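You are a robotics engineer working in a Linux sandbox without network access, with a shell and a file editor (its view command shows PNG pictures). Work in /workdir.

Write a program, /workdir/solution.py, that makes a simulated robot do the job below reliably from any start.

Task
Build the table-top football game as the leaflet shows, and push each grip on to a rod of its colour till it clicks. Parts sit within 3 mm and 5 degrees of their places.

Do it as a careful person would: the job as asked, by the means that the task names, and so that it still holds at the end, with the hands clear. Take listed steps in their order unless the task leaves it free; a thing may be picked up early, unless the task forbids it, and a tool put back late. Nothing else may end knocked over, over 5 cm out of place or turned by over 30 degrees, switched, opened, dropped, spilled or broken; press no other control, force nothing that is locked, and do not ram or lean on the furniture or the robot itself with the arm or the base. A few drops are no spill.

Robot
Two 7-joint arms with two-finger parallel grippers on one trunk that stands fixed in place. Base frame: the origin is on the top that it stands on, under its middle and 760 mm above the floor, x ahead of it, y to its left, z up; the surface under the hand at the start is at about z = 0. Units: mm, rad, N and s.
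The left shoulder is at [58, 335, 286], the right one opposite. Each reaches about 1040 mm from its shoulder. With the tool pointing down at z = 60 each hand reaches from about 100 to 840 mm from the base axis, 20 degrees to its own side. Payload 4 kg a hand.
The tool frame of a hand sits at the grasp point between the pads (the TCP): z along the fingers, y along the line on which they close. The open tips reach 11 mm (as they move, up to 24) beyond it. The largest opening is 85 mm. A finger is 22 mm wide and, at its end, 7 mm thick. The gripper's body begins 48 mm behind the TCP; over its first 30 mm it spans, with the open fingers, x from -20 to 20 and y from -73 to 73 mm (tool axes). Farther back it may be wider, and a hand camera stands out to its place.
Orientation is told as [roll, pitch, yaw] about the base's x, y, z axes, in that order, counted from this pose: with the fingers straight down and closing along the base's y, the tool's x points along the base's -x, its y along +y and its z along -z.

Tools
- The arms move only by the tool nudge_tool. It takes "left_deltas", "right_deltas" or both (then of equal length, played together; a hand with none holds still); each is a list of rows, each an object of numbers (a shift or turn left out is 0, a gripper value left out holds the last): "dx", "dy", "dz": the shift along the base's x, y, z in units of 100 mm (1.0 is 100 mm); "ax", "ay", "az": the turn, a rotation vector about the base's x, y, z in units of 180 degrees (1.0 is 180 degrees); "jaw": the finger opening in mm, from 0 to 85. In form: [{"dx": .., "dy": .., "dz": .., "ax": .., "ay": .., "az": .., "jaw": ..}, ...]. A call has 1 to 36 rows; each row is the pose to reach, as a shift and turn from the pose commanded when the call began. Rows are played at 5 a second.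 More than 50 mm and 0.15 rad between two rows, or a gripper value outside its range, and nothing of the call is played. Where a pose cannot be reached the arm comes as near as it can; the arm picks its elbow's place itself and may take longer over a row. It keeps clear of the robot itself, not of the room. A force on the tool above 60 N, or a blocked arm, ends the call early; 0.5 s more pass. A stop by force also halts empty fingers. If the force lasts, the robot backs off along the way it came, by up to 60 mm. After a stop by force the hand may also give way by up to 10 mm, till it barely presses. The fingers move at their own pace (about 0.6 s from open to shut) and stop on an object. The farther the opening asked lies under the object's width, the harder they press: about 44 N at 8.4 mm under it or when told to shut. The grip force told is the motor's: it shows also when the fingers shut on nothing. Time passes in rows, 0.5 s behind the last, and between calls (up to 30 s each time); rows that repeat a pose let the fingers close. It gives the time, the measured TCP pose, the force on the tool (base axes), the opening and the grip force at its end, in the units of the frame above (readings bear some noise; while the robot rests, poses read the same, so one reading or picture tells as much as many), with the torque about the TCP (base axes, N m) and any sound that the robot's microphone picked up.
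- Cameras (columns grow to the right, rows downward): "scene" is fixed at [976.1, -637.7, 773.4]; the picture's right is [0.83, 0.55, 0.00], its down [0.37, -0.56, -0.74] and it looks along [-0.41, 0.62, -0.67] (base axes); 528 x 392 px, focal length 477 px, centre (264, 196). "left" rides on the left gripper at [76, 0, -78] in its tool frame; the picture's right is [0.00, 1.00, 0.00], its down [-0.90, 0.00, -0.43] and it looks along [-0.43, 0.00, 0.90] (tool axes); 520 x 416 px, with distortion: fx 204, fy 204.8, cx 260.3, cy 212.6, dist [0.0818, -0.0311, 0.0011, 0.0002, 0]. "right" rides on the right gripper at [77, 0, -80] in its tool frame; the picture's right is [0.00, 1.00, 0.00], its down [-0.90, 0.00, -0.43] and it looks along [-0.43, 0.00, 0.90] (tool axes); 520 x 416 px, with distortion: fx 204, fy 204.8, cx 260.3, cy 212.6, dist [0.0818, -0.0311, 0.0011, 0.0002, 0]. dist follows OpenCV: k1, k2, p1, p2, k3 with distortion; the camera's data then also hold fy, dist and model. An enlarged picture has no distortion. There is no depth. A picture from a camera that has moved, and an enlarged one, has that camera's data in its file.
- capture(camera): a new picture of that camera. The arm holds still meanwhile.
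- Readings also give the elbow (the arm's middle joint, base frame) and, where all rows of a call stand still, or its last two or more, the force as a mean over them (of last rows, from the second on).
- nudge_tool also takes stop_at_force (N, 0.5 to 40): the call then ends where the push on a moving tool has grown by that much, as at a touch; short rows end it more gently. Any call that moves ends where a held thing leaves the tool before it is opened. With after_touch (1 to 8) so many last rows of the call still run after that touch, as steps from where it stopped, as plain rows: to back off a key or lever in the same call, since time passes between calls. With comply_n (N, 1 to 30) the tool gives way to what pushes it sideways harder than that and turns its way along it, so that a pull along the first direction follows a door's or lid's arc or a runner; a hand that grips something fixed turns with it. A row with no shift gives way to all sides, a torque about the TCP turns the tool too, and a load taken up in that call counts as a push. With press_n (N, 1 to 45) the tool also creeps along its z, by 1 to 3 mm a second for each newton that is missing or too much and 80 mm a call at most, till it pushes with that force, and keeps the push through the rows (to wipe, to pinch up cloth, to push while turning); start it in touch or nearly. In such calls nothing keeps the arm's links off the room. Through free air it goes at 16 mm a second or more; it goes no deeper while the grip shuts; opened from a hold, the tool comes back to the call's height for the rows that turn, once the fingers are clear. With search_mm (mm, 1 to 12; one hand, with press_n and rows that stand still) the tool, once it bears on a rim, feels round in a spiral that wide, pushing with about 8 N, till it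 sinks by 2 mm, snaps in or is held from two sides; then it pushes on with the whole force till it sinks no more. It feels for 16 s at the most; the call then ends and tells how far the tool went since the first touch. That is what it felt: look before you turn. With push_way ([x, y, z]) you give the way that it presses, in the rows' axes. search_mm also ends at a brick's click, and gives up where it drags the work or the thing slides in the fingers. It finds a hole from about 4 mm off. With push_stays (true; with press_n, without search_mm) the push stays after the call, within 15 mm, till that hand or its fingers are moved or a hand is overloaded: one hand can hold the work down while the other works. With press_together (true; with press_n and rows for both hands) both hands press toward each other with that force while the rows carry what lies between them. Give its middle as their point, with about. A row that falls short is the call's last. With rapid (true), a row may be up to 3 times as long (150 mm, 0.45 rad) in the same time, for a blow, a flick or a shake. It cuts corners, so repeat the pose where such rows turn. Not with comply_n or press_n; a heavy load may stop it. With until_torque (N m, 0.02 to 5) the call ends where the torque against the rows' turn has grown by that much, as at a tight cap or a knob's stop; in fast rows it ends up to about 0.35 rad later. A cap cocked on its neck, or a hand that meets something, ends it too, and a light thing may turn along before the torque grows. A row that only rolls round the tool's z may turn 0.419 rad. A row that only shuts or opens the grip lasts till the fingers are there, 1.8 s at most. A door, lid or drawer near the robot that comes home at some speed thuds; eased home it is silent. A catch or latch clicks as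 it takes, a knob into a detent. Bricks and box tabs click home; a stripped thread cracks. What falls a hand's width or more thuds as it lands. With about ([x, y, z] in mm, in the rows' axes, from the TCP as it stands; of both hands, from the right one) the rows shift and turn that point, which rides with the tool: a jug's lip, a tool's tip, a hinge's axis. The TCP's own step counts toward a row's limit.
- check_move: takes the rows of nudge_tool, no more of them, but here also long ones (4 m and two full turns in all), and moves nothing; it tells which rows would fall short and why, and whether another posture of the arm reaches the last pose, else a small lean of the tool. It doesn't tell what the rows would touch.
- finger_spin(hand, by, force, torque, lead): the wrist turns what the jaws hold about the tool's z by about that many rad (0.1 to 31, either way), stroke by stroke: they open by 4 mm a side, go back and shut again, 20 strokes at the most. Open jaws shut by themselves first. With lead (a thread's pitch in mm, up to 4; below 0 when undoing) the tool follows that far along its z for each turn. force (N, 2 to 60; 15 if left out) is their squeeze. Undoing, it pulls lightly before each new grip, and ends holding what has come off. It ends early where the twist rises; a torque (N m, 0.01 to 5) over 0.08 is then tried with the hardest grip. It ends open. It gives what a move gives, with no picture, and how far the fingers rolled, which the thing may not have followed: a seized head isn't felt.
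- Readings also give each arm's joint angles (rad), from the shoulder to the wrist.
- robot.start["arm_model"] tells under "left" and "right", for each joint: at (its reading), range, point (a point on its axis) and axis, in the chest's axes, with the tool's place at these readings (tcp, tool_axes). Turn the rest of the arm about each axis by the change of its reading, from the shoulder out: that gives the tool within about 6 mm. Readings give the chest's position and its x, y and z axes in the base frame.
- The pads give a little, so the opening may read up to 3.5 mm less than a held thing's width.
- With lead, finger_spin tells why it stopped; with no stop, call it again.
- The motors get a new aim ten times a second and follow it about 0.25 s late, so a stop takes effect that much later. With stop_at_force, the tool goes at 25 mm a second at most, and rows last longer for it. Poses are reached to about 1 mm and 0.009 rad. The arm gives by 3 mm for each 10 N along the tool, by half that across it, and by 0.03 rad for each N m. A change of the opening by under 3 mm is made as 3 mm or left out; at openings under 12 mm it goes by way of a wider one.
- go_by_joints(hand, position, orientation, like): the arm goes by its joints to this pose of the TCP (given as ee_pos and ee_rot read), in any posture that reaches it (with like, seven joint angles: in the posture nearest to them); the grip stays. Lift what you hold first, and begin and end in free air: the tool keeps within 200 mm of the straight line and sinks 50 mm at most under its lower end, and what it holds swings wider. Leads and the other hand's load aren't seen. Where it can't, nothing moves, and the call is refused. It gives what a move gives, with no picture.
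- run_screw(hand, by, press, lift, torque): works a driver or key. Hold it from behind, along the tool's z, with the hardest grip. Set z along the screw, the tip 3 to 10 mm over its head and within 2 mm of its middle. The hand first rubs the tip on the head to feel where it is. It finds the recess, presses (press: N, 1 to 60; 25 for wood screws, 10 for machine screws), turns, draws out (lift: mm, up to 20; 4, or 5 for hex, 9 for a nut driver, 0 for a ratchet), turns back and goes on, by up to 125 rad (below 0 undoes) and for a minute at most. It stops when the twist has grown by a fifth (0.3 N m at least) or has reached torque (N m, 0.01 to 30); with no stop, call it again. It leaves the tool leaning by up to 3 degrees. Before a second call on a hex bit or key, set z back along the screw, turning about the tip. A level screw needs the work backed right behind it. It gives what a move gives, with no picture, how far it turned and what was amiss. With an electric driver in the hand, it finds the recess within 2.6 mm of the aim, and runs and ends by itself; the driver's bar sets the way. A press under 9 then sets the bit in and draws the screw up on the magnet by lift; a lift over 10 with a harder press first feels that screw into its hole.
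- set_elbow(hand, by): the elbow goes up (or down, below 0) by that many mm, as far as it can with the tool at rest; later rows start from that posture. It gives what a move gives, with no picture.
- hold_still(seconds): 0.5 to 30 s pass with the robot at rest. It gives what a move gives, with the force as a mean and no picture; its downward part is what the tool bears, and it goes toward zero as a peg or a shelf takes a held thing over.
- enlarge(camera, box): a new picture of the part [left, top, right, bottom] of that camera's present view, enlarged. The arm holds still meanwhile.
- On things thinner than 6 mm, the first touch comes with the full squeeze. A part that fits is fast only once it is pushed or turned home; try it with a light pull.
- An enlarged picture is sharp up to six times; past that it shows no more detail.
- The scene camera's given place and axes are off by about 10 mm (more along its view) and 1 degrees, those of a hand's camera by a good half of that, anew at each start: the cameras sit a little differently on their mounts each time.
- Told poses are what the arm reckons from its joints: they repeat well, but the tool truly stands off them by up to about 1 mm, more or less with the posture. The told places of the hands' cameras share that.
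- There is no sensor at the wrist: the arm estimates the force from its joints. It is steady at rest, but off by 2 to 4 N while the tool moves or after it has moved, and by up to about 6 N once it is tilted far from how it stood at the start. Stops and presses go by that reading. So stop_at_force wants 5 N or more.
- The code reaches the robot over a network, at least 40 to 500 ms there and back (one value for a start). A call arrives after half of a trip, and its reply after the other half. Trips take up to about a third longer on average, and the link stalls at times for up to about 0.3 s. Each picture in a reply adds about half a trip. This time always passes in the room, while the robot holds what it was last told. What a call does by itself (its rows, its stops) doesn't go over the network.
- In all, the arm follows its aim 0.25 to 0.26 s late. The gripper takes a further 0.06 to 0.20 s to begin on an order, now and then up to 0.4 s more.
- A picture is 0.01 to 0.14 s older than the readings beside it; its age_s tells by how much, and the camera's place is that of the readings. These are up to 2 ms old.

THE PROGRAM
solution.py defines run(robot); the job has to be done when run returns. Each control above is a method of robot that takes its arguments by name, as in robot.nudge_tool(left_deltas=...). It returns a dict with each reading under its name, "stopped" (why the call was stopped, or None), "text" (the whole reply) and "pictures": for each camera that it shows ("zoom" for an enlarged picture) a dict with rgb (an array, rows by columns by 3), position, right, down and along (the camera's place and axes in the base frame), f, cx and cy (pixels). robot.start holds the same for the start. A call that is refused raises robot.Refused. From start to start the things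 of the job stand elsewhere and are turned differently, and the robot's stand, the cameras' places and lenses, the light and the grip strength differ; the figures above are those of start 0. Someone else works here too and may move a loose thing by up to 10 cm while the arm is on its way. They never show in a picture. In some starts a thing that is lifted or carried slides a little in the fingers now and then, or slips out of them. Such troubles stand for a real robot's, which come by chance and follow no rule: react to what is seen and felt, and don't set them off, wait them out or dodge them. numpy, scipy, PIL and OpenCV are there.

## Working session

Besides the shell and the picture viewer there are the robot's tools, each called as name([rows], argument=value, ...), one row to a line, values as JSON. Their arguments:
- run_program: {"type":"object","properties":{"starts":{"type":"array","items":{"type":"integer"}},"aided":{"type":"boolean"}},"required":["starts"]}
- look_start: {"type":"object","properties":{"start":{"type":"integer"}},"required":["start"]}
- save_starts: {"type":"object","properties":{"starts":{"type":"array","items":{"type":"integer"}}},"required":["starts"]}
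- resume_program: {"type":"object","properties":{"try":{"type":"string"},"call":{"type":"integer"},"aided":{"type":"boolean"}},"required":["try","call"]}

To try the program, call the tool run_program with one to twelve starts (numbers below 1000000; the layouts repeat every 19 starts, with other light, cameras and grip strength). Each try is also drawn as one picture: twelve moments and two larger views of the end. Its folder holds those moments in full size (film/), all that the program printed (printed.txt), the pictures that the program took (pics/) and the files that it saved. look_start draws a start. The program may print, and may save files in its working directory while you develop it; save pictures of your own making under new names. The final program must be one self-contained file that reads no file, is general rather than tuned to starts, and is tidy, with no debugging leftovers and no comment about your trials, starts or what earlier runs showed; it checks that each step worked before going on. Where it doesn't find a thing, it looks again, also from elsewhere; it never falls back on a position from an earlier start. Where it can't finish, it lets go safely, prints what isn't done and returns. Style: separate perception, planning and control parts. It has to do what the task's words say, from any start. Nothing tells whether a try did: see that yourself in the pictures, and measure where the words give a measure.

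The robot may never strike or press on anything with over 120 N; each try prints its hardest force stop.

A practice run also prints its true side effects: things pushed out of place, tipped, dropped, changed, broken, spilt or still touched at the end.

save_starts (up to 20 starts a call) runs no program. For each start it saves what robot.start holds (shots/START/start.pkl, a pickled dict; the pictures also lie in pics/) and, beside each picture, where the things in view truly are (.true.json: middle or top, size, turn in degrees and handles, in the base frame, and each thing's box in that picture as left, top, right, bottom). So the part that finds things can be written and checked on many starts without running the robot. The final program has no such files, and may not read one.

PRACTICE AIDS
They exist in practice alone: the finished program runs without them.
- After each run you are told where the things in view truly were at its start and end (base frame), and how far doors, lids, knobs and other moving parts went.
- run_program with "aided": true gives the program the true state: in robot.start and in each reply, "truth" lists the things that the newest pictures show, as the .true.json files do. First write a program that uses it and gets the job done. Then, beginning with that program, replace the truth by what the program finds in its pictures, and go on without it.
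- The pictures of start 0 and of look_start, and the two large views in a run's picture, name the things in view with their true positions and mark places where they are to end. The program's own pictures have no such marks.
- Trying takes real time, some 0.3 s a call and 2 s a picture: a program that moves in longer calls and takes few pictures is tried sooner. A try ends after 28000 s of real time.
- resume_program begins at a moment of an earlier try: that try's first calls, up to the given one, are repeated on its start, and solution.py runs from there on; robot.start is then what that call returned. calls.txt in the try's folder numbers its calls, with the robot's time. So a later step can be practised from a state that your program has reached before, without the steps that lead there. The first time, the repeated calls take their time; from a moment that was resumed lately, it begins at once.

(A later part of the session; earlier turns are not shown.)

```bash
cd /workdir && ls && wc -l src/* && cat build.sh && cat src/a_geometry* src/b_kit*
```

```text
D0.npy
X1.npy
__pycache__
bak
build.sh
dev_exp1.py
dev_grip.py
dev_phys.py
dev_rec.py
dev_state.py
dev_survey.py
devlib.py
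devtruth.py
ed.py
exp.py
geo1.py
geo2.py
geo3.py
geo4.py
geo5.py
kin0.py
lib0.py
mkstate.py
mont.py
mz.py
pics
replay.py
runs
shots
show.sh
solution.py
src
start0
t1.py
t_all.py
t_cal.py
t_case.py
t_dbg.py
t_find.py
t_fit.py
t_goal.py
t_held.py
t_ik.py
t_load.py
t_map.py
t_mask.py
t_ov.py
t_over.py
t_plan.py
t_refit.py
t_rod.py
t_shape.py
t_slips.py
t_stock.py
t_track.py
t_why.py
v
   140 src/a_geometry.py
   183 src/b_kit.py
    44 src/c_hand.py
    95 src/d_view.py
   208 src/e_fit.py
   216 src/e_gfind.py
    77 src/f_arm.py
    95 src/g_grasps.py
   217 src/h_planner.py
   156 src/h_tchooser.py
   194 src/i_control.py
   169 src/j_lookout.py
   242 src/k_builder.py
  2036 total
#!/bin/bash
# build.sh [dev files...]
cd /workdir; cat src/[a-z]_*.py "$@" > solution.py; python3 -m py_compile solution.py && wc -l solution.py
"""Builds the table-top football game in the order of its leaflet.

Lengths are in mm, angles in rad unless a name says otherwise, and a pose is a 4 x 4 matrix.
The parts of this file: geometry, the kit, the hand, perception, planning, control, the job.
"""
import contextlib
import functools
import itertools
from collections import namedtuple

import cv2
import numpy as np
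from scipy import ndimage
from scipy.optimize import least_squares
from scipy.spatial.transform import Rotation


class Trouble(Exception):
    """A step did not work; the text says why."""


# ======================================================================================
# Geometry
# ======================================================================================

X, Y, Z = np.eye(3)


def pose(rotation=np.eye(3), position=(0, 0, 0)):
    matrix = np.eye(4)
    matrix[:3, :3], matrix[:3, 3] = rotation, position
    return matrix


def shift(x=0.0, y=0.0, z=0.0):
    return pose(position=(x, y, z))


def turn(axis, degrees):
    return pose(Rotation.from_rotvec(np.radians(degrees) * axis).as_matrix())


def inverse(matrix):
    return pose(matrix[:3, :3].T, -matrix[:3, :3].T @ matrix[:3, 3])


def apply(matrix, points):
    return np.asarray(points, float) @ matrix[:3, :3].T + matrix[:3, 3]


def from_vector(vector):
    """The pose of a shift and a rotation vector, six numbers in all."""
    return pose(Rotation.from_rotvec(vector[3:]).as_matrix(), vector[:3])


def to_vector(matrix):
    return np.r_[matrix[:3, 3], Rotation.from_matrix(matrix[:3, :3]).as_rotvec()]


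def moved(matrix, offset):
    """The pose shifted along the base's axes."""
    return pose(position=offset) @ matrix


def apart(a, b):
    """The distance and the angle (degrees) between two poses."""
    vector = to_vector(inverse(a) @ b)
    return np.linalg.norm(vector[:3]), np.degrees(np.linalg.norm(vector[3:]))


def between(a, b, share):
    return a @ from_vector(to_vector(inverse(a) @ b) * share)


def heading(vector):
    """The direction of a vector as seen from above, in degrees."""
    return np.degrees(np.arctan2(vector[1], vector[0]))


def levelled(matrix, z):
    """The upright pose at that height that is most like a pose."""
    return shift(*matrix[:2, 3], z) @ turn(Z, heading(matrix[:3, 0]))


def unit(vectors):
    return vectors / np.maximum(np.linalg.norm(vectors, axis=-1, keepdims=True), 1e-9)


def corners(xs, ys, zs):
    return np.array(list(itertools.product(xs, ys, zs)), float)


def ring(radius, count=32):
    angles = np.arange(count) * 2 * np.pi / count
    return radius * np.c_[np.cos(angles), np.sin(angles)]


def lathed(*stations):
    """Points of a round body along x, from (x, radius) pairs."""
    return np.vstack([np.c_[np.full(32, x), ring(radius)] for x, radius in stations])


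class Box(namedtuple("Box", "frame half")):
    """A box, given by the pose of its middle and half of its size."""

    @classmethod
    def spanning(cls, xs, ys, zs):
        low, high = np.sort([xs, ys, zs], axis=1).T
        return cls(pose(position=(low + high) / 2), (high - low) / 2)

    def placed(self, matrix):
        return Box(matrix @ self.frame, self.half)

    def corners(self):
        return apply(self.frame, corners(*[(-h, h) for h in self.half]))

    def edge_points(self, spacing):
        """Points along the twelve edges."""
        axes = [np.linspace(-h, h, int(2 * h / spacing) + 2) for h in self.half]
        grid = corners(*axes)
        return apply(self.frame, grid[np.isclose(np.abs(grid), self.half).sum(1) >= 2])

    def distance(self, points):
        """How far points lie outside of the box; below 0 within it."""
        over = np.abs(apply(inverse(self.frame), points)) - self.half
        return np.linalg.norm(np.maximum(over, 0), axis=-1) + np.minimum(over.max(-1), 0)


def blocked(eye, points, boxes, margin=1.5):
    """Which points lie behind one of the boxes, as seen from the eye."""
    behind = np.zeros(len(points), bool)
    for box in boxes:
        origin = apply(inverse(box.frame), eye)
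        rays = apply(inverse(box.frame), points) - origin + 1e-9
        crossings = (np.multiply.outer([-1, 1], box.half + margin) - origin)[:, None] / rays
        enters, leaves = crossings.min(0).max(1), crossings.max(0).min(1)
        behind |= (0 < enters) & (enters < leaves) & (enters < 1 - 3 * margin / np.linalg.norm(rays, axis=1))
    return behind


# ======================================================================================
# The kit: the shapes of its parts, and where the leaflet puts them
# ======================================================================================

Solid = namedtuple("Solid", "colour points")  # a convex piece whose outline can be seen


def points_on(lines):
    """Evenly spaced points on lines that are given by their ends, and the direction at each."""
    starts, ends = np.array(lines, float).reshape(-1, 2, 3).transpose(1, 0, 2)
    counts = (np.linalg.norm(ends - starts, axis=1) / 2.5).astype(int).clip(1)
    index = np.repeat(np.arange(len(counts)), counts)
    shares = np.array([(step + 0.5) / count for count in counts for step in range(count)])
    return starts[index] + (ends - starts)[index] * shares[:, None], unit(ends - starts)[index]


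class Kind:
    """One sort of thing, in its own axes: z is up, x is its long way."""

    def __init__(self, name, colour, boxes, solids=(), lines=(), rest=0.0, margin=1.5):
        self.name, self.colour, self.boxes = name, colour, boxes
        self.rest, self.margin = rest, margin  # the origin's height at rest; the berth that the hands give it
        self.solids = solids or [Solid(colour, box.corners()) for box in boxes]
        self.marks, self.ways = points_on(lines)  # points on its white lines, and the lines' directions there
        self.points = np.vstack([box.corners() for box in boxes])
        self.hull = Box.spanning(*zip(self.points.min(0), self.points.max(0)))
        self.size = 2 * self.hull.half


FLOOR_Z, WALL_Z, PIN_Z, ROD_Z = 12.1, 54.0, 82.0, 49.0
PIN_X, PIN_Y = 143.0, 80.0
GOAL_AREA_X = 123.2
HOLDER_SLOTS = (-67.5, -22.5, 22.5, 67.5)
ROD_TIP, ROD_TAIL, COLLAR_X = 125.0, -105.0, 59.5
GRIP_HALF, GRIP_RADIUS, GRIP_DEPTH = 20.0, 8.0, 18.5


def case_kind():
    """The case: x runs from the red end to the blue one, the origin is on the table."""
    lines = [((0, -72), (0, -27)), ((0, -20), (0, 20)), ((0, 27), (0, 72))]
    boxes = [Box.spanning((-150, 150), (-85, 85), (0, FLOOR_Z)), Box.spanning((-176, 176), (-36, 36), (0, FLOOR_Z))]
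    for end in (-1, 1):
        arc = [(23.3 * end * np.cos(a), 23.3 * np.sin(a)) for a in np.linspace(-1.35, 1.35, 19)]
        lines += list(zip(arc, arc[1:])) + [((107.2 * end, -31), (107.2 * end, 31))]
        boxes.append(Box.spanning((-150, 150), (75 * end, 85 * end), (0, WALL_Z)))
        for side in (-1, 1):
            lines.append(((110 * end, 33.7 * side), (136 * end, 33.7 * side)))
            boxes.append(Box.spanning((140 * end, 150 * end), (28 * side, 75 * side), (0, WALL_Z)))
            boxes.append(Box.spanning((-2.5, 2.5), (-2.5, 2.5), (WALL_Z, PIN_Z)).placed(shift(PIN_X * end, PIN_Y * side)))
    kind = Kind("case", "green", boxes, lines=np.pad(lines, ((0, 0), (0, 0), (0, 1)), constant_values=FLOOR_Z))
    kind.solids = []
    return kind


def goal_kind():
    """A goal: its mouth faces -x, and the two ribs of each side take the end wall between them."""
    height = (-20.5, 20.5)
    boxes = [Box.spanning((-16.9, 16.9), (-27.5, 27.5), height)]
    boxes += [Box.spanning(xs, (27 * side, 32 * side), height) for xs in ((-16.9, -13.4), (-2.6, 1.1)) for side in (-1, 1)]
    net = []  # the threads between the meshes of the roof and of the back
    for first, along in (((-8.0, 0, 20.4), 4.03 * X), ((16.9, 0, -15.1), 5.13 * Z)):
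        for row, column in itertools.product(range(6), range(10)):
            mesh = first + row * along + 4.41 * (column - 4.5) * Y
            net += [(mesh + along / 2 - Y, mesh + along / 2 + Y)] * (row < 5)
            net += [(mesh + 2.205 * Y - unit(along), mesh + 2.205 * Y + unit(along))] * (column < 9)
    return Kind("goal", "white", boxes, lines=net, rest=20.5)


def strip_kind(name, colour, length):
    """A side rail or an end bar, with a hole near each end."""
    box = Box.spanning((-length / 2, length / 2), (-8, 8), (-6, 6))
    holes = [Solid("hole", np.c_[ring(3.0) + (end * (length / 2 - 9), 0), np.full(32, 6)]) for end in (-1, 1)]
    return Kind(name, colour, [box], [Solid(colour, box.corners())] + holes, rest=6.0)


def rod_kind(name, colour, men):
    """A rod: the origin is midway between its collars, and the end that takes the grip is at +x."""
    boxes = [Box.spanning((ROD_TAIL, ROD_TIP), (-3, 3), (-3, 3))]
    solids = [Solid("steel", lathed((ROD_TAIL, 1.8), (ROD_TAIL + 1, 2.7), (ROD_TIP - 1, 2.7), (ROD_TIP, 1.8)))]
    for x in (-COLLAR_X, COLLAR_X):
        boxes.append(Box.spanning((x - 2.5, x + 2.5), (-6, 6), (-6, 6)))
        solids.append(Solid("black", lathed((x - 2.5, 6), (x + 2.5, 6))))
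    for x in men:
        boxes.append(Box.spanning((x - 7, x + 7), (-6, 6), (-34, 16)))
        solids.append(Solid(colour, rounded((14, 12, 28), 3.8) + (x, 0, 2)))
        solids.append(Solid(colour, rounded((10, 8, 26), 1.5) + (x, 0, -21)))
    kind = Kind(name, colour, boxes, solids, rest=43.0)
    kind.men = men
    return kind


def rounded(size, radius):
    """Points of a box with rounded edges."""
    ball = radius * unit(corners(*[(0, 0.5, 1)] * 3)[1:])
    return np.vstack([(np.array(size) / 2 - radius + ball) * signs for signs in corners(*[(-1, 1)] * 3)])


def grip_kind(colour):
    """A grip: its hole is at -x, and its other end is bevelled."""
    body = lathed((-GRIP_HALF, 8.4), (GRIP_HALF - 3, 8.4), (GRIP_HALF, 6))
    box = Box.spanning((-GRIP_HALF, GRIP_HALF), *[(-GRIP_RADIUS, GRIP_RADIUS)] * 2)
    return Kind(colour + " grip", colour, [box], [Solid(colour, body)], rest=GRIP_RADIUS)


def leaflet_kind():
    """The leaflet on its stand: its lower edge is the y axis, and it leans back towards -x."""
    board = Box.spanning((-3, 0), (-210, 210), (0, 305)).placed(turn(Y, -30))
    foot = Box.spanning((-193, 0), (-210, 210), (0, 4))
    return Kind("leaflet", "white", [board, foot], [Solid("paper", board.corners())], margin=12)


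CASE, GOAL, LEAFLET = case_kind(), goal_kind(), leaflet_kind()
HOLDER = Kind("rod holder", "brown", [Box.spanning(xs, (-88, 88), (0, top)) for xs, top in
                                      (((-85, 85), 6), ((-85, -75), 45), ((75, 85), 45))], margin=4)
STAND = Kind("robot's stand", "white", [Box.spanning((-65, 65), (-65, 65), (0, 350))], margin=15)
RAIL = strip_kind("side rail", "brown", 304)
RED_BAR, BLUE_BAR = strip_kind("red end bar", "red", 178), strip_kind("blue end bar", "blue", 178)
RED_DEFENCE, RED_ATTACK = rod_kind("red defence rod", "red", (-28, 28)), rod_kind("red attack rod", "red", (-44, 0, 44))
BLUE_DEFENCE, BLUE_ATTACK = rod_kind("blue defence rod", "blue", (-28, 28)), rod_kind("blue attack rod", "blue", (-44, 0, 44))
RED_GRIP, BLUE_GRIP = grip_kind("red"), grip_kind("blue")
STRIPS = (RAIL, RED_BAR, BLUE_BAR)
RODS = (RED_DEFENCE, RED_ATTACK, BLUE_DEFENCE, BLUE_ATTACK)
GRIPS = (RED_GRIP, BLUE_GRIP)
GRIP_OF = {kind: RED_GRIP if kind.colour == "red" else BLUE_GRIP for kind in RODS}
STOCK = {LEAFLET: 1, **dict.fromkeys(RODS, 1), HOLDER: 1, GOAL: 2, RAIL: 2, RED_BAR: 1, BLUE_BAR: 1, RED_GRIP: 2, BLUE_GRIP: 2}


class Thing:
    """A thing in the room, with what is believed of it."""

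    def __init__(self, kind, where, base=None):
        self.kind, self.pose = kind, where
        self.base = base  # the thing that it has been fitted to
        self.conviction = 0.0  # how much has been seen that says it faces this way and not the opposite one

    def boxes(self):
        return [box.placed(self.pose) for box in self.kind.boxes]

    def points(self):
        return apply(self.pose, self.kind.points)


def boxes_of(things):
    return [box for thing in things for box in thing.boxes()]


class Table:
    """What is believed to be on the table."""

    def __init__(self):
        self.things, self.case = [], None
        self.outline = None  # of an area that is known to be table top

    def loose(self, kind):
        return [thing for thing in self.things if thing.kind is kind and thing.base is None]

    def fitted(self, kind):
        return [thing for thing in self.things if thing.kind is kind and thing.base is not None]

    def fitted_at(self, kind, where):
        """The thing of a kind that has been fitted at about that pose; None if there is none."""
        return next((thing for thing in self.fitted(kind) if apart(thing.pose, where)[0] < 30), None)

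    def besides(self, *left_out):
        return [thing for thing in self.things if thing not in left_out]

    def move(self, thing, where):
        """Gives a thing a new pose, along with all that is fitted to it."""
        for other in self.things:
            if other.base is thing:
                self.move(other, where @ inverse(thing.pose) @ other.pose)
        thing.pose = where

    @contextlib.contextmanager
    def supposing(self, things):
        """For a while, the table holds these things instead."""
        present, self.things = self.things, things
        try:
            yield
        finally:
            self.things = present
```

```bash
cd /workdir && cat src/c_hand* src/d_view* src/e_fit*
```

```text
# ======================================================================================
# The hand: its shape in the tool's axes
# ======================================================================================

SIDES = ("left", "right")
TOOL_DOWN = turn(Y, 180)  # the pose from which the robot counts roll, pitch and yaw
CAMERA_MOUNT = shift(77.0, 0, -79.65) @ turn(Y, -25.5) @ turn(Z, 90)  # as the robot reckons it
FINGER_HALF, FULLY_OPEN = 11.0, 85


def tip_reach(opening):
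    """How far the fingertips reach beyond the TCP; they swing back as they open."""
    return np.sqrt(57.15 ** 2 - (opening / 2 - 4.6) ** 2) - 32.85


def finger_boxes(opening):
    """The pad, its carrier and the knuckles of both fingers."""
    tip, boxes = tip_reach(opening), []
    for side in (-1, 1):
        for half, thick, front, back in ((FINGER_HALF, 7.2, 0, 38), (8, 14.2, 6, 38), (19.5, 31, 38, tip + 48)):
            boxes.append(Box.spanning((-half, half), (side * opening / 2, side * (opening / 2 + thick)), (tip - back, tip - front)))
    return boxes


def hand_boxes(tool, opening):
    """What the hand's own camera sees of it."""
    return [box.placed(tool) for box in finger_boxes(opening) + [Box.spanning((-17, 17), (-70, 70), (-70, -48))]]


def hand_bulk(opening):
    """Spheres (x, y, z, radius) that cover the hand's palm, body and cameras."""
    palm = [(0, share * min(43 + opening / 6, 52), -68, 21) for share in (-1, -0.5, 0, 0.5, 1)]
    body = [(0, 0, z, 41) for z in (-105, -135, -165)] + [(-42, 0, -100, 25)]
    return np.array(palm + body + [(82, 0, -98, 26)] + [(58, y, -152, 26) for y in (-28, 0, 28)], float)


@functools.lru_cache(maxsize=None)
def hand_spheres(opening):
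    """Spheres that cover the hand, as centres and radii; the fingers' edges are points."""
    points = np.vstack([box.edge_points(spacing) for box, spacing in zip(finger_boxes(opening), (5, 6, 12) * 2)])
    spheres = np.vstack([np.c_[points, np.zeros(len(points))], hand_bulk(opening)])
    return spheres[:, :3], spheres[:, 3]


# ======================================================================================
# Perception
# ======================================================================================

WORKSPACE = (-100, 1100), (-900, 900)  # the part of the table that the hands can get to


class View:
    """One picture without distortion, and the camera that took it."""

    def __init__(self, picture, correction=np.eye(4), gains=None):
        axes = np.column_stack([picture["right"], picture["down"], picture["along"]])
        self.told = pose(Rotation.from_matrix(axes).as_matrix(), picture["position"])
        self.camera = self.told @ correction
        self.eye = self.camera[:3, 3]
        self.focal, self.centre = picture["f"], np.array([picture["cx"], picture["cy"]]) - 0.5
        image = cv2.GaussianBlur(picture["rgb"].astype(np.float32), (0, 0), 0.7)
        self.gains = white_balance(image) if gains is None else gains
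        self.image = image * self.gains
        self.hidden = np.zeros(self.image.shape[:2], bool)
        self._masks = {}

    def project(self, points):
        """Pixels of points, and how many pixels a millimetre spans there."""
        local = apply(inverse(self.camera), points)
        scale = self.focal / np.maximum(local[..., 2], 1.0)
        return local[..., :2] * scale[..., None] + self.centre, scale

    def on_level(self, pixels, z):
        """The points at height z that pixels show."""
        rays = np.c_[(np.atleast_2d(pixels) - self.centre) / self.focal, np.ones(len(np.atleast_2d(pixels)))]
        rays = rays @ self.camera[:3, :3].T
        return self.eye + rays * ((z - self.eye[2]) / np.minimum(rays[:, 2:], -0.05))

    def cover(self, solids, margin):
        """Which pixels convex solids (arrays of points) cover, with a margin in mm."""
        mask = np.zeros(self.hidden.shape, np.uint8)
        for points in solids:
            pixels, scale = self.project(points)
            if np.median(scale) < self.focal / 10:
                hull = cv2.convexHull(np.clip(pixels, -2e4, 2e4).round().astype(np.int32))
                cv2.fillConvexPoly(mask, hull, 1)
                cv2.polylines(mask, [hull], True, 1, int(min(2 * margin * np.median(scale), 200)) + 1)
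        return mask > 0

    def shows(self, points, cover=()):
        """Which points are in the picture, and neither behind the hand nor behind one of some boxes."""
        columns, rows = np.clip(self.project(points)[0].round(), 0, np.array(self.hidden.shape[::-1]) - 1).astype(int).T
        inside = (np.minimum(columns, rows) > 3) & (columns < self.hidden.shape[1] - 4) & (rows < len(self.hidden) - 4)
        return inside & ~self.hidden[rows, columns] & ~blocked(self.eye, points, cover)

    def mask(self, colour):
        """Which pixels have a colour."""
        if colour not in self._masks:
            self._masks[colour] = colour_mask(self.image, colour)
        return self._masks[colour]

    def read(self, layer, pixels, outside=0.0):
        """The values of a layer of this picture at pixels."""
        grid = np.asarray(pixels, np.float32).reshape(len(pixels), -1, 2)
        values = cv2.remap(layer.astype(np.float32, copy=False), grid, None, cv2.INTER_LINEAR, borderValue=[outside] * 4)
        return values.reshape(np.shape(pixels)[:-1] + layer.shape[2:])


def tints(image):
    """How much redder than green, how much greener than blue, and how light each pixel is."""
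    red, green, blue = np.log(image + 8).transpose(2, 0, 1)
    return red - green, green - blue, image.mean(2)


def white_balance(image):
    """The gains that bring a wide picture to standard light, going by the wood of the table and the case."""
    warm, yellow, light = tints(image)
    wood = (np.abs(yellow - 0.45) < 0.25) & (np.abs(warm - 0.25) < 0.17) & (warm < yellow - 0.05) & (light > 60)
    if wood.mean() < 0.02:
        return np.ones(3, np.float32)
    return np.float32([180, 142, 93]) / np.median(image[wood & (light >= np.median(light[wood]))], axis=0)


def colour_mask(image, colour):
    warm, yellow, light = tints(image)
    rules = {
        "red": lambda: (warm - yellow > 0.36) & (warm > 0.42),
        "blue": lambda: (yellow < -0.12) & (warm + yellow < -0.3),
        "green": lambda: (warm < -0.15) & (yellow > 0.12),
        "white": lambda: (warm + yellow < 0.42) & (np.abs(warm) < 0.22) & (yellow > -0.2) & (light > 85),
        "paper": lambda: rules["white"]() & (light > 135),
        "brown": lambda: (np.abs(warm - yellow - 0.25 * np.log(light / 138 + 0.01) - 0.35) < 0.35) & (warm > 0.2) & (light < 115),
        "black": lambda: (np.abs(warm + yellow) < 0.35) & (np.abs(warm) < 0.2) & (light < 85),
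        "steel": lambda: (np.abs(warm + yellow) < 0.5) & (np.abs(warm) < 0.25) & (light > 45),
        "hole": lambda: light < 0.8 * ndimage.median_filter(light[::4, ::4], 25).repeat(4, 0).repeat(4, 1)[:len(light), :light.shape[1]],
    }
    return rules[colour]()


# ---- Fitting a known shape to a picture ------------------------------------------------

Fit = namedtuple("Fit", "pose information support seen")
Leeway = namedtuple("Leeway", "frame spread")  # how far a pose may be off, in the axes of a frame


def on_table(where):
    return Leeway(pose(position=where[:3, 3]), (60, 60, 0.8, 0.003, 0.003, 1))


def anywhere(where):
    return Leeway(pose(position=where[:3, 3]), (60, 60, 30, 0.3, 0.3, 1))


def near(where):
    return Leeway(pose(position=where[:3, 3]), (3, 3, 0.8, 0.003, 0.003, 0.015))


def in_notches(where):
    return Leeway(where, (8, 1.5, 0.4, 0.1, 0.002, 0.008))


def in_fingers(pads):
    return Leeway(pads, (1.5, 0.4, 1.5, 0.01, 0.015, 0.01))


def outline_samples(view, kind, where):
    """Points on the outlines of a thing's solids: the points, their outward normals, and colours."""
    hulls = []
    for solid in kind.solids:
        points = apply(where, solid.points)
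        pixels = view.project(points)[0].astype(np.float32)
        order = cv2.convexHull(pixels, returnPoints=False)[:, 0]
        hulls.append((solid.colour, points[order], pixels[order]))
    samples = []
    for colour, points, pixels in hulls:
        ends, steps = np.roll(points, -1, 0), np.roll(pixels, -1, 0) - pixels
        lengths = np.linalg.norm(ends - points, axis=1) * np.minimum(view.project(points)[1], view.project(ends)[1])
        lengths = np.minimum(lengths, np.linalg.norm(steps, axis=1))
        marks = np.r_[0, np.cumsum(lengths)]
        along = np.arange(0.5, marks[-1], max(2.0 if colour == "hole" else 4.0, marks[-1] / 600))
        edge = np.searchsorted(marks, along) - 1
        spots = points[edge] + (ends - points)[edge] * ((along - marks[edge]) / lengths[edge])[:, None]
        normals = unit(steps[edge] @ [[0, -1], [1, 0]])
        beyond = view.project(spots)[0] + 1.5 * normals
        free = np.ones(len(spots), bool)
        for other_colour, _, other in hulls:
            if other is not pixels and "hole" not in (colour, other_colour):
                free &= ~within(other, beyond)
        samples.append((spots[free], normals[free], colour))
    return samples


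def within(hull, pixels):
    normals = (np.roll(hull, -1, 0) - hull) @ [[0, -1], [1, 0]]
    return (pixels @ normals.T < (hull * normals).sum(1)).all(1)


def line_samples(view, kind, where):
    """Points on the white lines that a thing shows, and the lines' normals in the picture."""
    shown = ~blocked(apply(inverse(where), view.eye), kind.marks, kind.boxes)
    points, ahead = apply(where, kind.marks[shown]), apply(where, (kind.marks + kind.ways)[shown])
    return points, unit((view.project(ahead)[0] - view.project(points)[0]) @ [[0, -1], [1, 0]])


def measure_offsets(view, points, normals, colour, reach):
    """How far along each normal (pixels) the picture shows the edge or line, and how like the right one it is (0 to 1)."""
    pixels, scale = view.project(points)
    limits = np.maximum(reach * scale, 2.5)[:, None]
    width = max(0.7 * np.median(scale), 0.8)
    steps = np.arange(-1, 1.001, 1 / np.ceil(2 * min(limits.max(), 90) + 8 * width + 8))
    steps *= (len(steps) - 1) / 4
    grid = pixels[:, None] + steps[:, None] * normals[:, None]
    if colour == "line":
        profile = view.read(view.image.min(2), grid)
        strength = -ndimage.gaussian_filter1d(profile, 2 * width, order=2) * (2 * width) ** 2
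        likeness = 1.0 * (strength > 0.09 * profile) * (strength > 5)
    else:
        strength = np.linalg.norm(ndimage.gaussian_filter1d(np.sqrt(view.read(view.image, grid)), 1.6, axis=1, order=1), axis=2)
        coloured = view.read(view.mask(colour), grid)
        inside = (np.roll(coloured, 4, 1) > 0.5) | (np.roll(coloured, max(int(3 * width), 4), 1) > 0.5)
        glare = 0.1 * (reach < 1) * (strength > 0.12)  # close to the outline, a clear edge will do without the colour
        likeness = (strength > 0.05) * np.maximum(inside, glare) * (1 - 0.8 * np.roll(coloured, -5, 1))
    peak = (strength >= np.roll(strength, 1, 1)) & (strength > np.roll(strength, -1, 1)) & (np.abs(steps) <= limits)
    merit = strength * likeness * peak * (1 - 0.6 * (steps / limits) ** 2)
    best, rows = merit.argmax(1).clip(1, len(steps) - 2), np.arange(len(points))
    before, here, after = (strength[rows, best + k] for k in (-1, 0, 1))
    offsets = steps[best] + 0.25 * (before - after) / np.minimum(before - 2 * here + after, -1e-9)
    return np.where(merit[rows, best] > 0, (offsets, likeness[rows, best]), 0.0)


class Match:
    """The edges and lines that one view shows close to where a thing's would be."""

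    def __init__(self, view, kind, where, cover, reach):
        groups = outline_samples(view, kind, where)
        if len(kind.marks) and (not groups or reach < 2 < view.project(where[:3, 3])[1]):
            groups.append((*line_samples(view, kind, where), "line"))
        found = [(np.zeros((0, 3)), np.zeros((0, 2)), [], [], np.zeros(0, str))]
        for points, normals, colour in groups:
            shown = view.shows(points, cover)
            if shown.any():
                points, normals = points[shown], normals[shown]
                found.append((points, normals, *measure_offsets(view, points, normals, colour, reach), np.full(len(points), colour)))
        points, self.normals, offsets, self.likeness, colours = (np.concatenate(column) for column in zip(*found))
        self.view, self.local = view, apply(inverse(where), points)
        self.seen = len(points) / max(sum(len(group[0]) for group in groups), 1)
        self.aims = view.project(points)[0] + offsets[:, None] * self.normals
        self.errors = np.select([colours == "line", colours == "steel"], [0.06, 0.3], 0.15)
        # Neighbouring points err alike, so that many of them count for a few only.
        valid, on_line = self.likeness > 0, colours == "line"
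        self.shares = valid * np.where(on_line, 80 / max(np.sum(valid & on_line), 80), 16 / max(np.sum(valid & ~on_line), 32))

    def misses(self, where):
        """For a pose: the points, how far each is from what was found for it (mm), and the pixels in a mm there."""
        points = apply(where, self.local)
        pixels, scale = self.view.project(points)
        return points, ((self.aims - pixels) * self.normals).sum(1) / scale, scale

    def equations(self, where, frame, tolerance):
        """The normal equations for a shift and a turn in a frame's axes, with little weight on wide misses."""
        points, misses, scale = self.misses(where)
        depthwise = -(self.normals * (self.view.project(points)[0] - self.view.centre)).sum(1) / self.view.focal
        slopes = np.c_[self.normals, depthwise] @ self.view.camera[:3, :3].T @ frame[:3, :3]
        slopes = np.c_[slopes, np.cross(apply(inverse(frame), points), slopes)]
        doubts = (misses / np.maximum(np.maximum(tolerance, 2 * self.errors), 0.5 / scale)) ** 2
        weights = self.shares / ((0.3 / scale) ** 2 + self.errors ** 2) / (1 + doubts) ** 2
        return slopes.T @ (slopes * weights[:, None]), slopes.T @ (weights * misses)

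    def tally(self, where):
        """For each way that an edge may run, how many points there are and how many of them are borne out."""
        _, misses, scale = self.misses(where)
        close = np.abs(misses) < np.maximum(np.maximum(0.4, 2 * self.errors), 1 / scale)
        ways = np.square(self.normals @ ring(1, 24)[:12].T) ** 2
        return ways.sum(0), (close * self.likeness ** 0.2) @ ways


def fit(views, kind, start, leeway, cover=(), reaches=(5, 3, 1.5, 0.8, 0.6)):
    """The pose at which a thing's outlines and lines match some views best.

    The boxes in cover hide what lies behind them. Of the result, seen is the share of the outline that
    is in view. Support is the share of that which is borne out, with much weight on the edges of
    the direction that does worst: so a bar that is misplaced along its length has little."""
    prior = np.diag(1 / np.square(leeway.spread))
    anchor, change, where = inverse(leeway.frame) @ start, np.zeros(6), start
    for reach in reaches:
        matches = [Match(view, kind, where, cover, reach) for view in views]
        seen = max(match.seen for match in matches)
        if sum(np.count_nonzero(match.likeness) for match in matches) < 8:
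            return Fit(where, prior, 0.0, seen)
        for tolerance in reach * np.array([1.0, 0.6, 0.4, 0.3]):
            pivot = leeway.frame @ shift(*change[:3])
            information, pull = map(sum, zip((prior, -prior @ change), *(match.equations(where, pivot, tolerance) for match in matches)))
            step = np.linalg.solve(information, pull)
            change = np.r_[change[:3] + step[:3], (Rotation.from_rotvec(step[3:]) * Rotation.from_rotvec(change[3:])).as_rotvec()]
            where = leeway.frame @ from_vector(change) @ anchor
    counts, borne = np.array([match.tally(where) for match in matches]).transpose(1, 0, 2)
    worst = ((borne + 0.5) / (counts + 1)).min(1)
    return Fit(where, information, (borne.sum() / counts.sum() + np.average(worst, weights=counts.sum(1))) / 2, seen)


def fit_in_fingers(view, kind, start, pads):
    """The pose of a thing that may have slid or tipped between the pads: the one that is borne out best for the least change."""
    def attempt(slide, reaches):
        guess = pads @ shift(slide[0], 0, slide[1]) @ turn(Y, slide[2]) @ inverse(pads) @ start
        found = fit([view], kind, guess, in_fingers(pads), (), reaches)
        x, _, z, _, tip, _ = to_vector(inverse(pads) @ found.pose @ inverse(start) @ pads)
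        return found.support - 0.012 * np.linalg.norm([x, max(z, -3 * z), np.degrees(tip)]), (x, z, np.degrees(tip)), found

    tries = [attempt((0, 0, 0), (0.8, 0.6, 0.5))] + [attempt((0, down, 0), (2, 1, 0.6, 0.5)) for down in (0, 3, 6, 10)]
    if max(merit for merit, _, _ in tries) < 0.6:
        tries += [attempt(slide, (4, 2, 1, 0.6, 0.5)) for slide in itertools.product((0, -6, 6), (0, 7), (0, -5, 5))]
    _, slide, _ = max(tries, key=lambda entry: entry[0])
    tries += [attempt(slide, (1, 0.6, 0.5))]
    return max(tries, key=lambda entry: entry[0])[2]


def hole_agrees(view, where):
    """Whether the end of a grip that faces the camera shows a hole just where the pose says so."""
    eye = apply(inverse(where), view.eye)
    if abs(eye[0]) - GRIP_HALF < 0.15 * np.linalg.norm(eye):
        return True
    spots = corners(np.sign(eye[0]) * GRIP_HALF + np.arange(-1.5, 1.6, 0.25), (-5.3, 0, 5.3), (-0.5, 0.5))
    left, middle, right = view.read(view.image.mean(2), view.project(apply(where, spots))[0]).reshape(-1, 3, 2).mean(2).T
    return (np.min(middle / np.minimum(left, right)) < 0.73) == (eye[0] < 0)


def solve_mount(views, fits):
    """How the camera truly sits on its mount, from views of the case that the hand took turned in several ways."""
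    arm_error = np.diag(np.square([0.25, 0.25, 0.25, 0.001, 0.001, 0.001]))
    whiten = [np.linalg.cholesky(np.linalg.inv(np.linalg.inv(found.information) + arm_error)).T for found in fits]
    seen = [inverse(view.camera) @ found.pose for view, found in zip(views, fits)]

    def case_of(unknown):
        return shift(*unknown[6:9]) @ turn(Z, unknown[9])

    def misses(unknown):
        case, rows = case_of(unknown), [unknown[:3] / 15, unknown[3:6] / 0.02, unknown[8:9] / 0.4]
        for view, local, weight in zip(views, seen, whiten):
            where = view.told @ from_vector(unknown[:6]) @ local
            rows.append(weight @ np.r_[where[:3, 3] - case[:3, 3], Rotation.from_matrix(where[:3, :3] @ case[:3, :3].T).as_rotvec()])
        return np.concatenate(rows)

    last = fits[-1].pose
    result = least_squares(misses, np.r_[np.zeros(6), last[:2, 3], 0, heading(last[:3, 0])], x_scale="jac")
    return from_vector(result.x[:6]), case_of(result.x), np.abs(result.fun).max()
```

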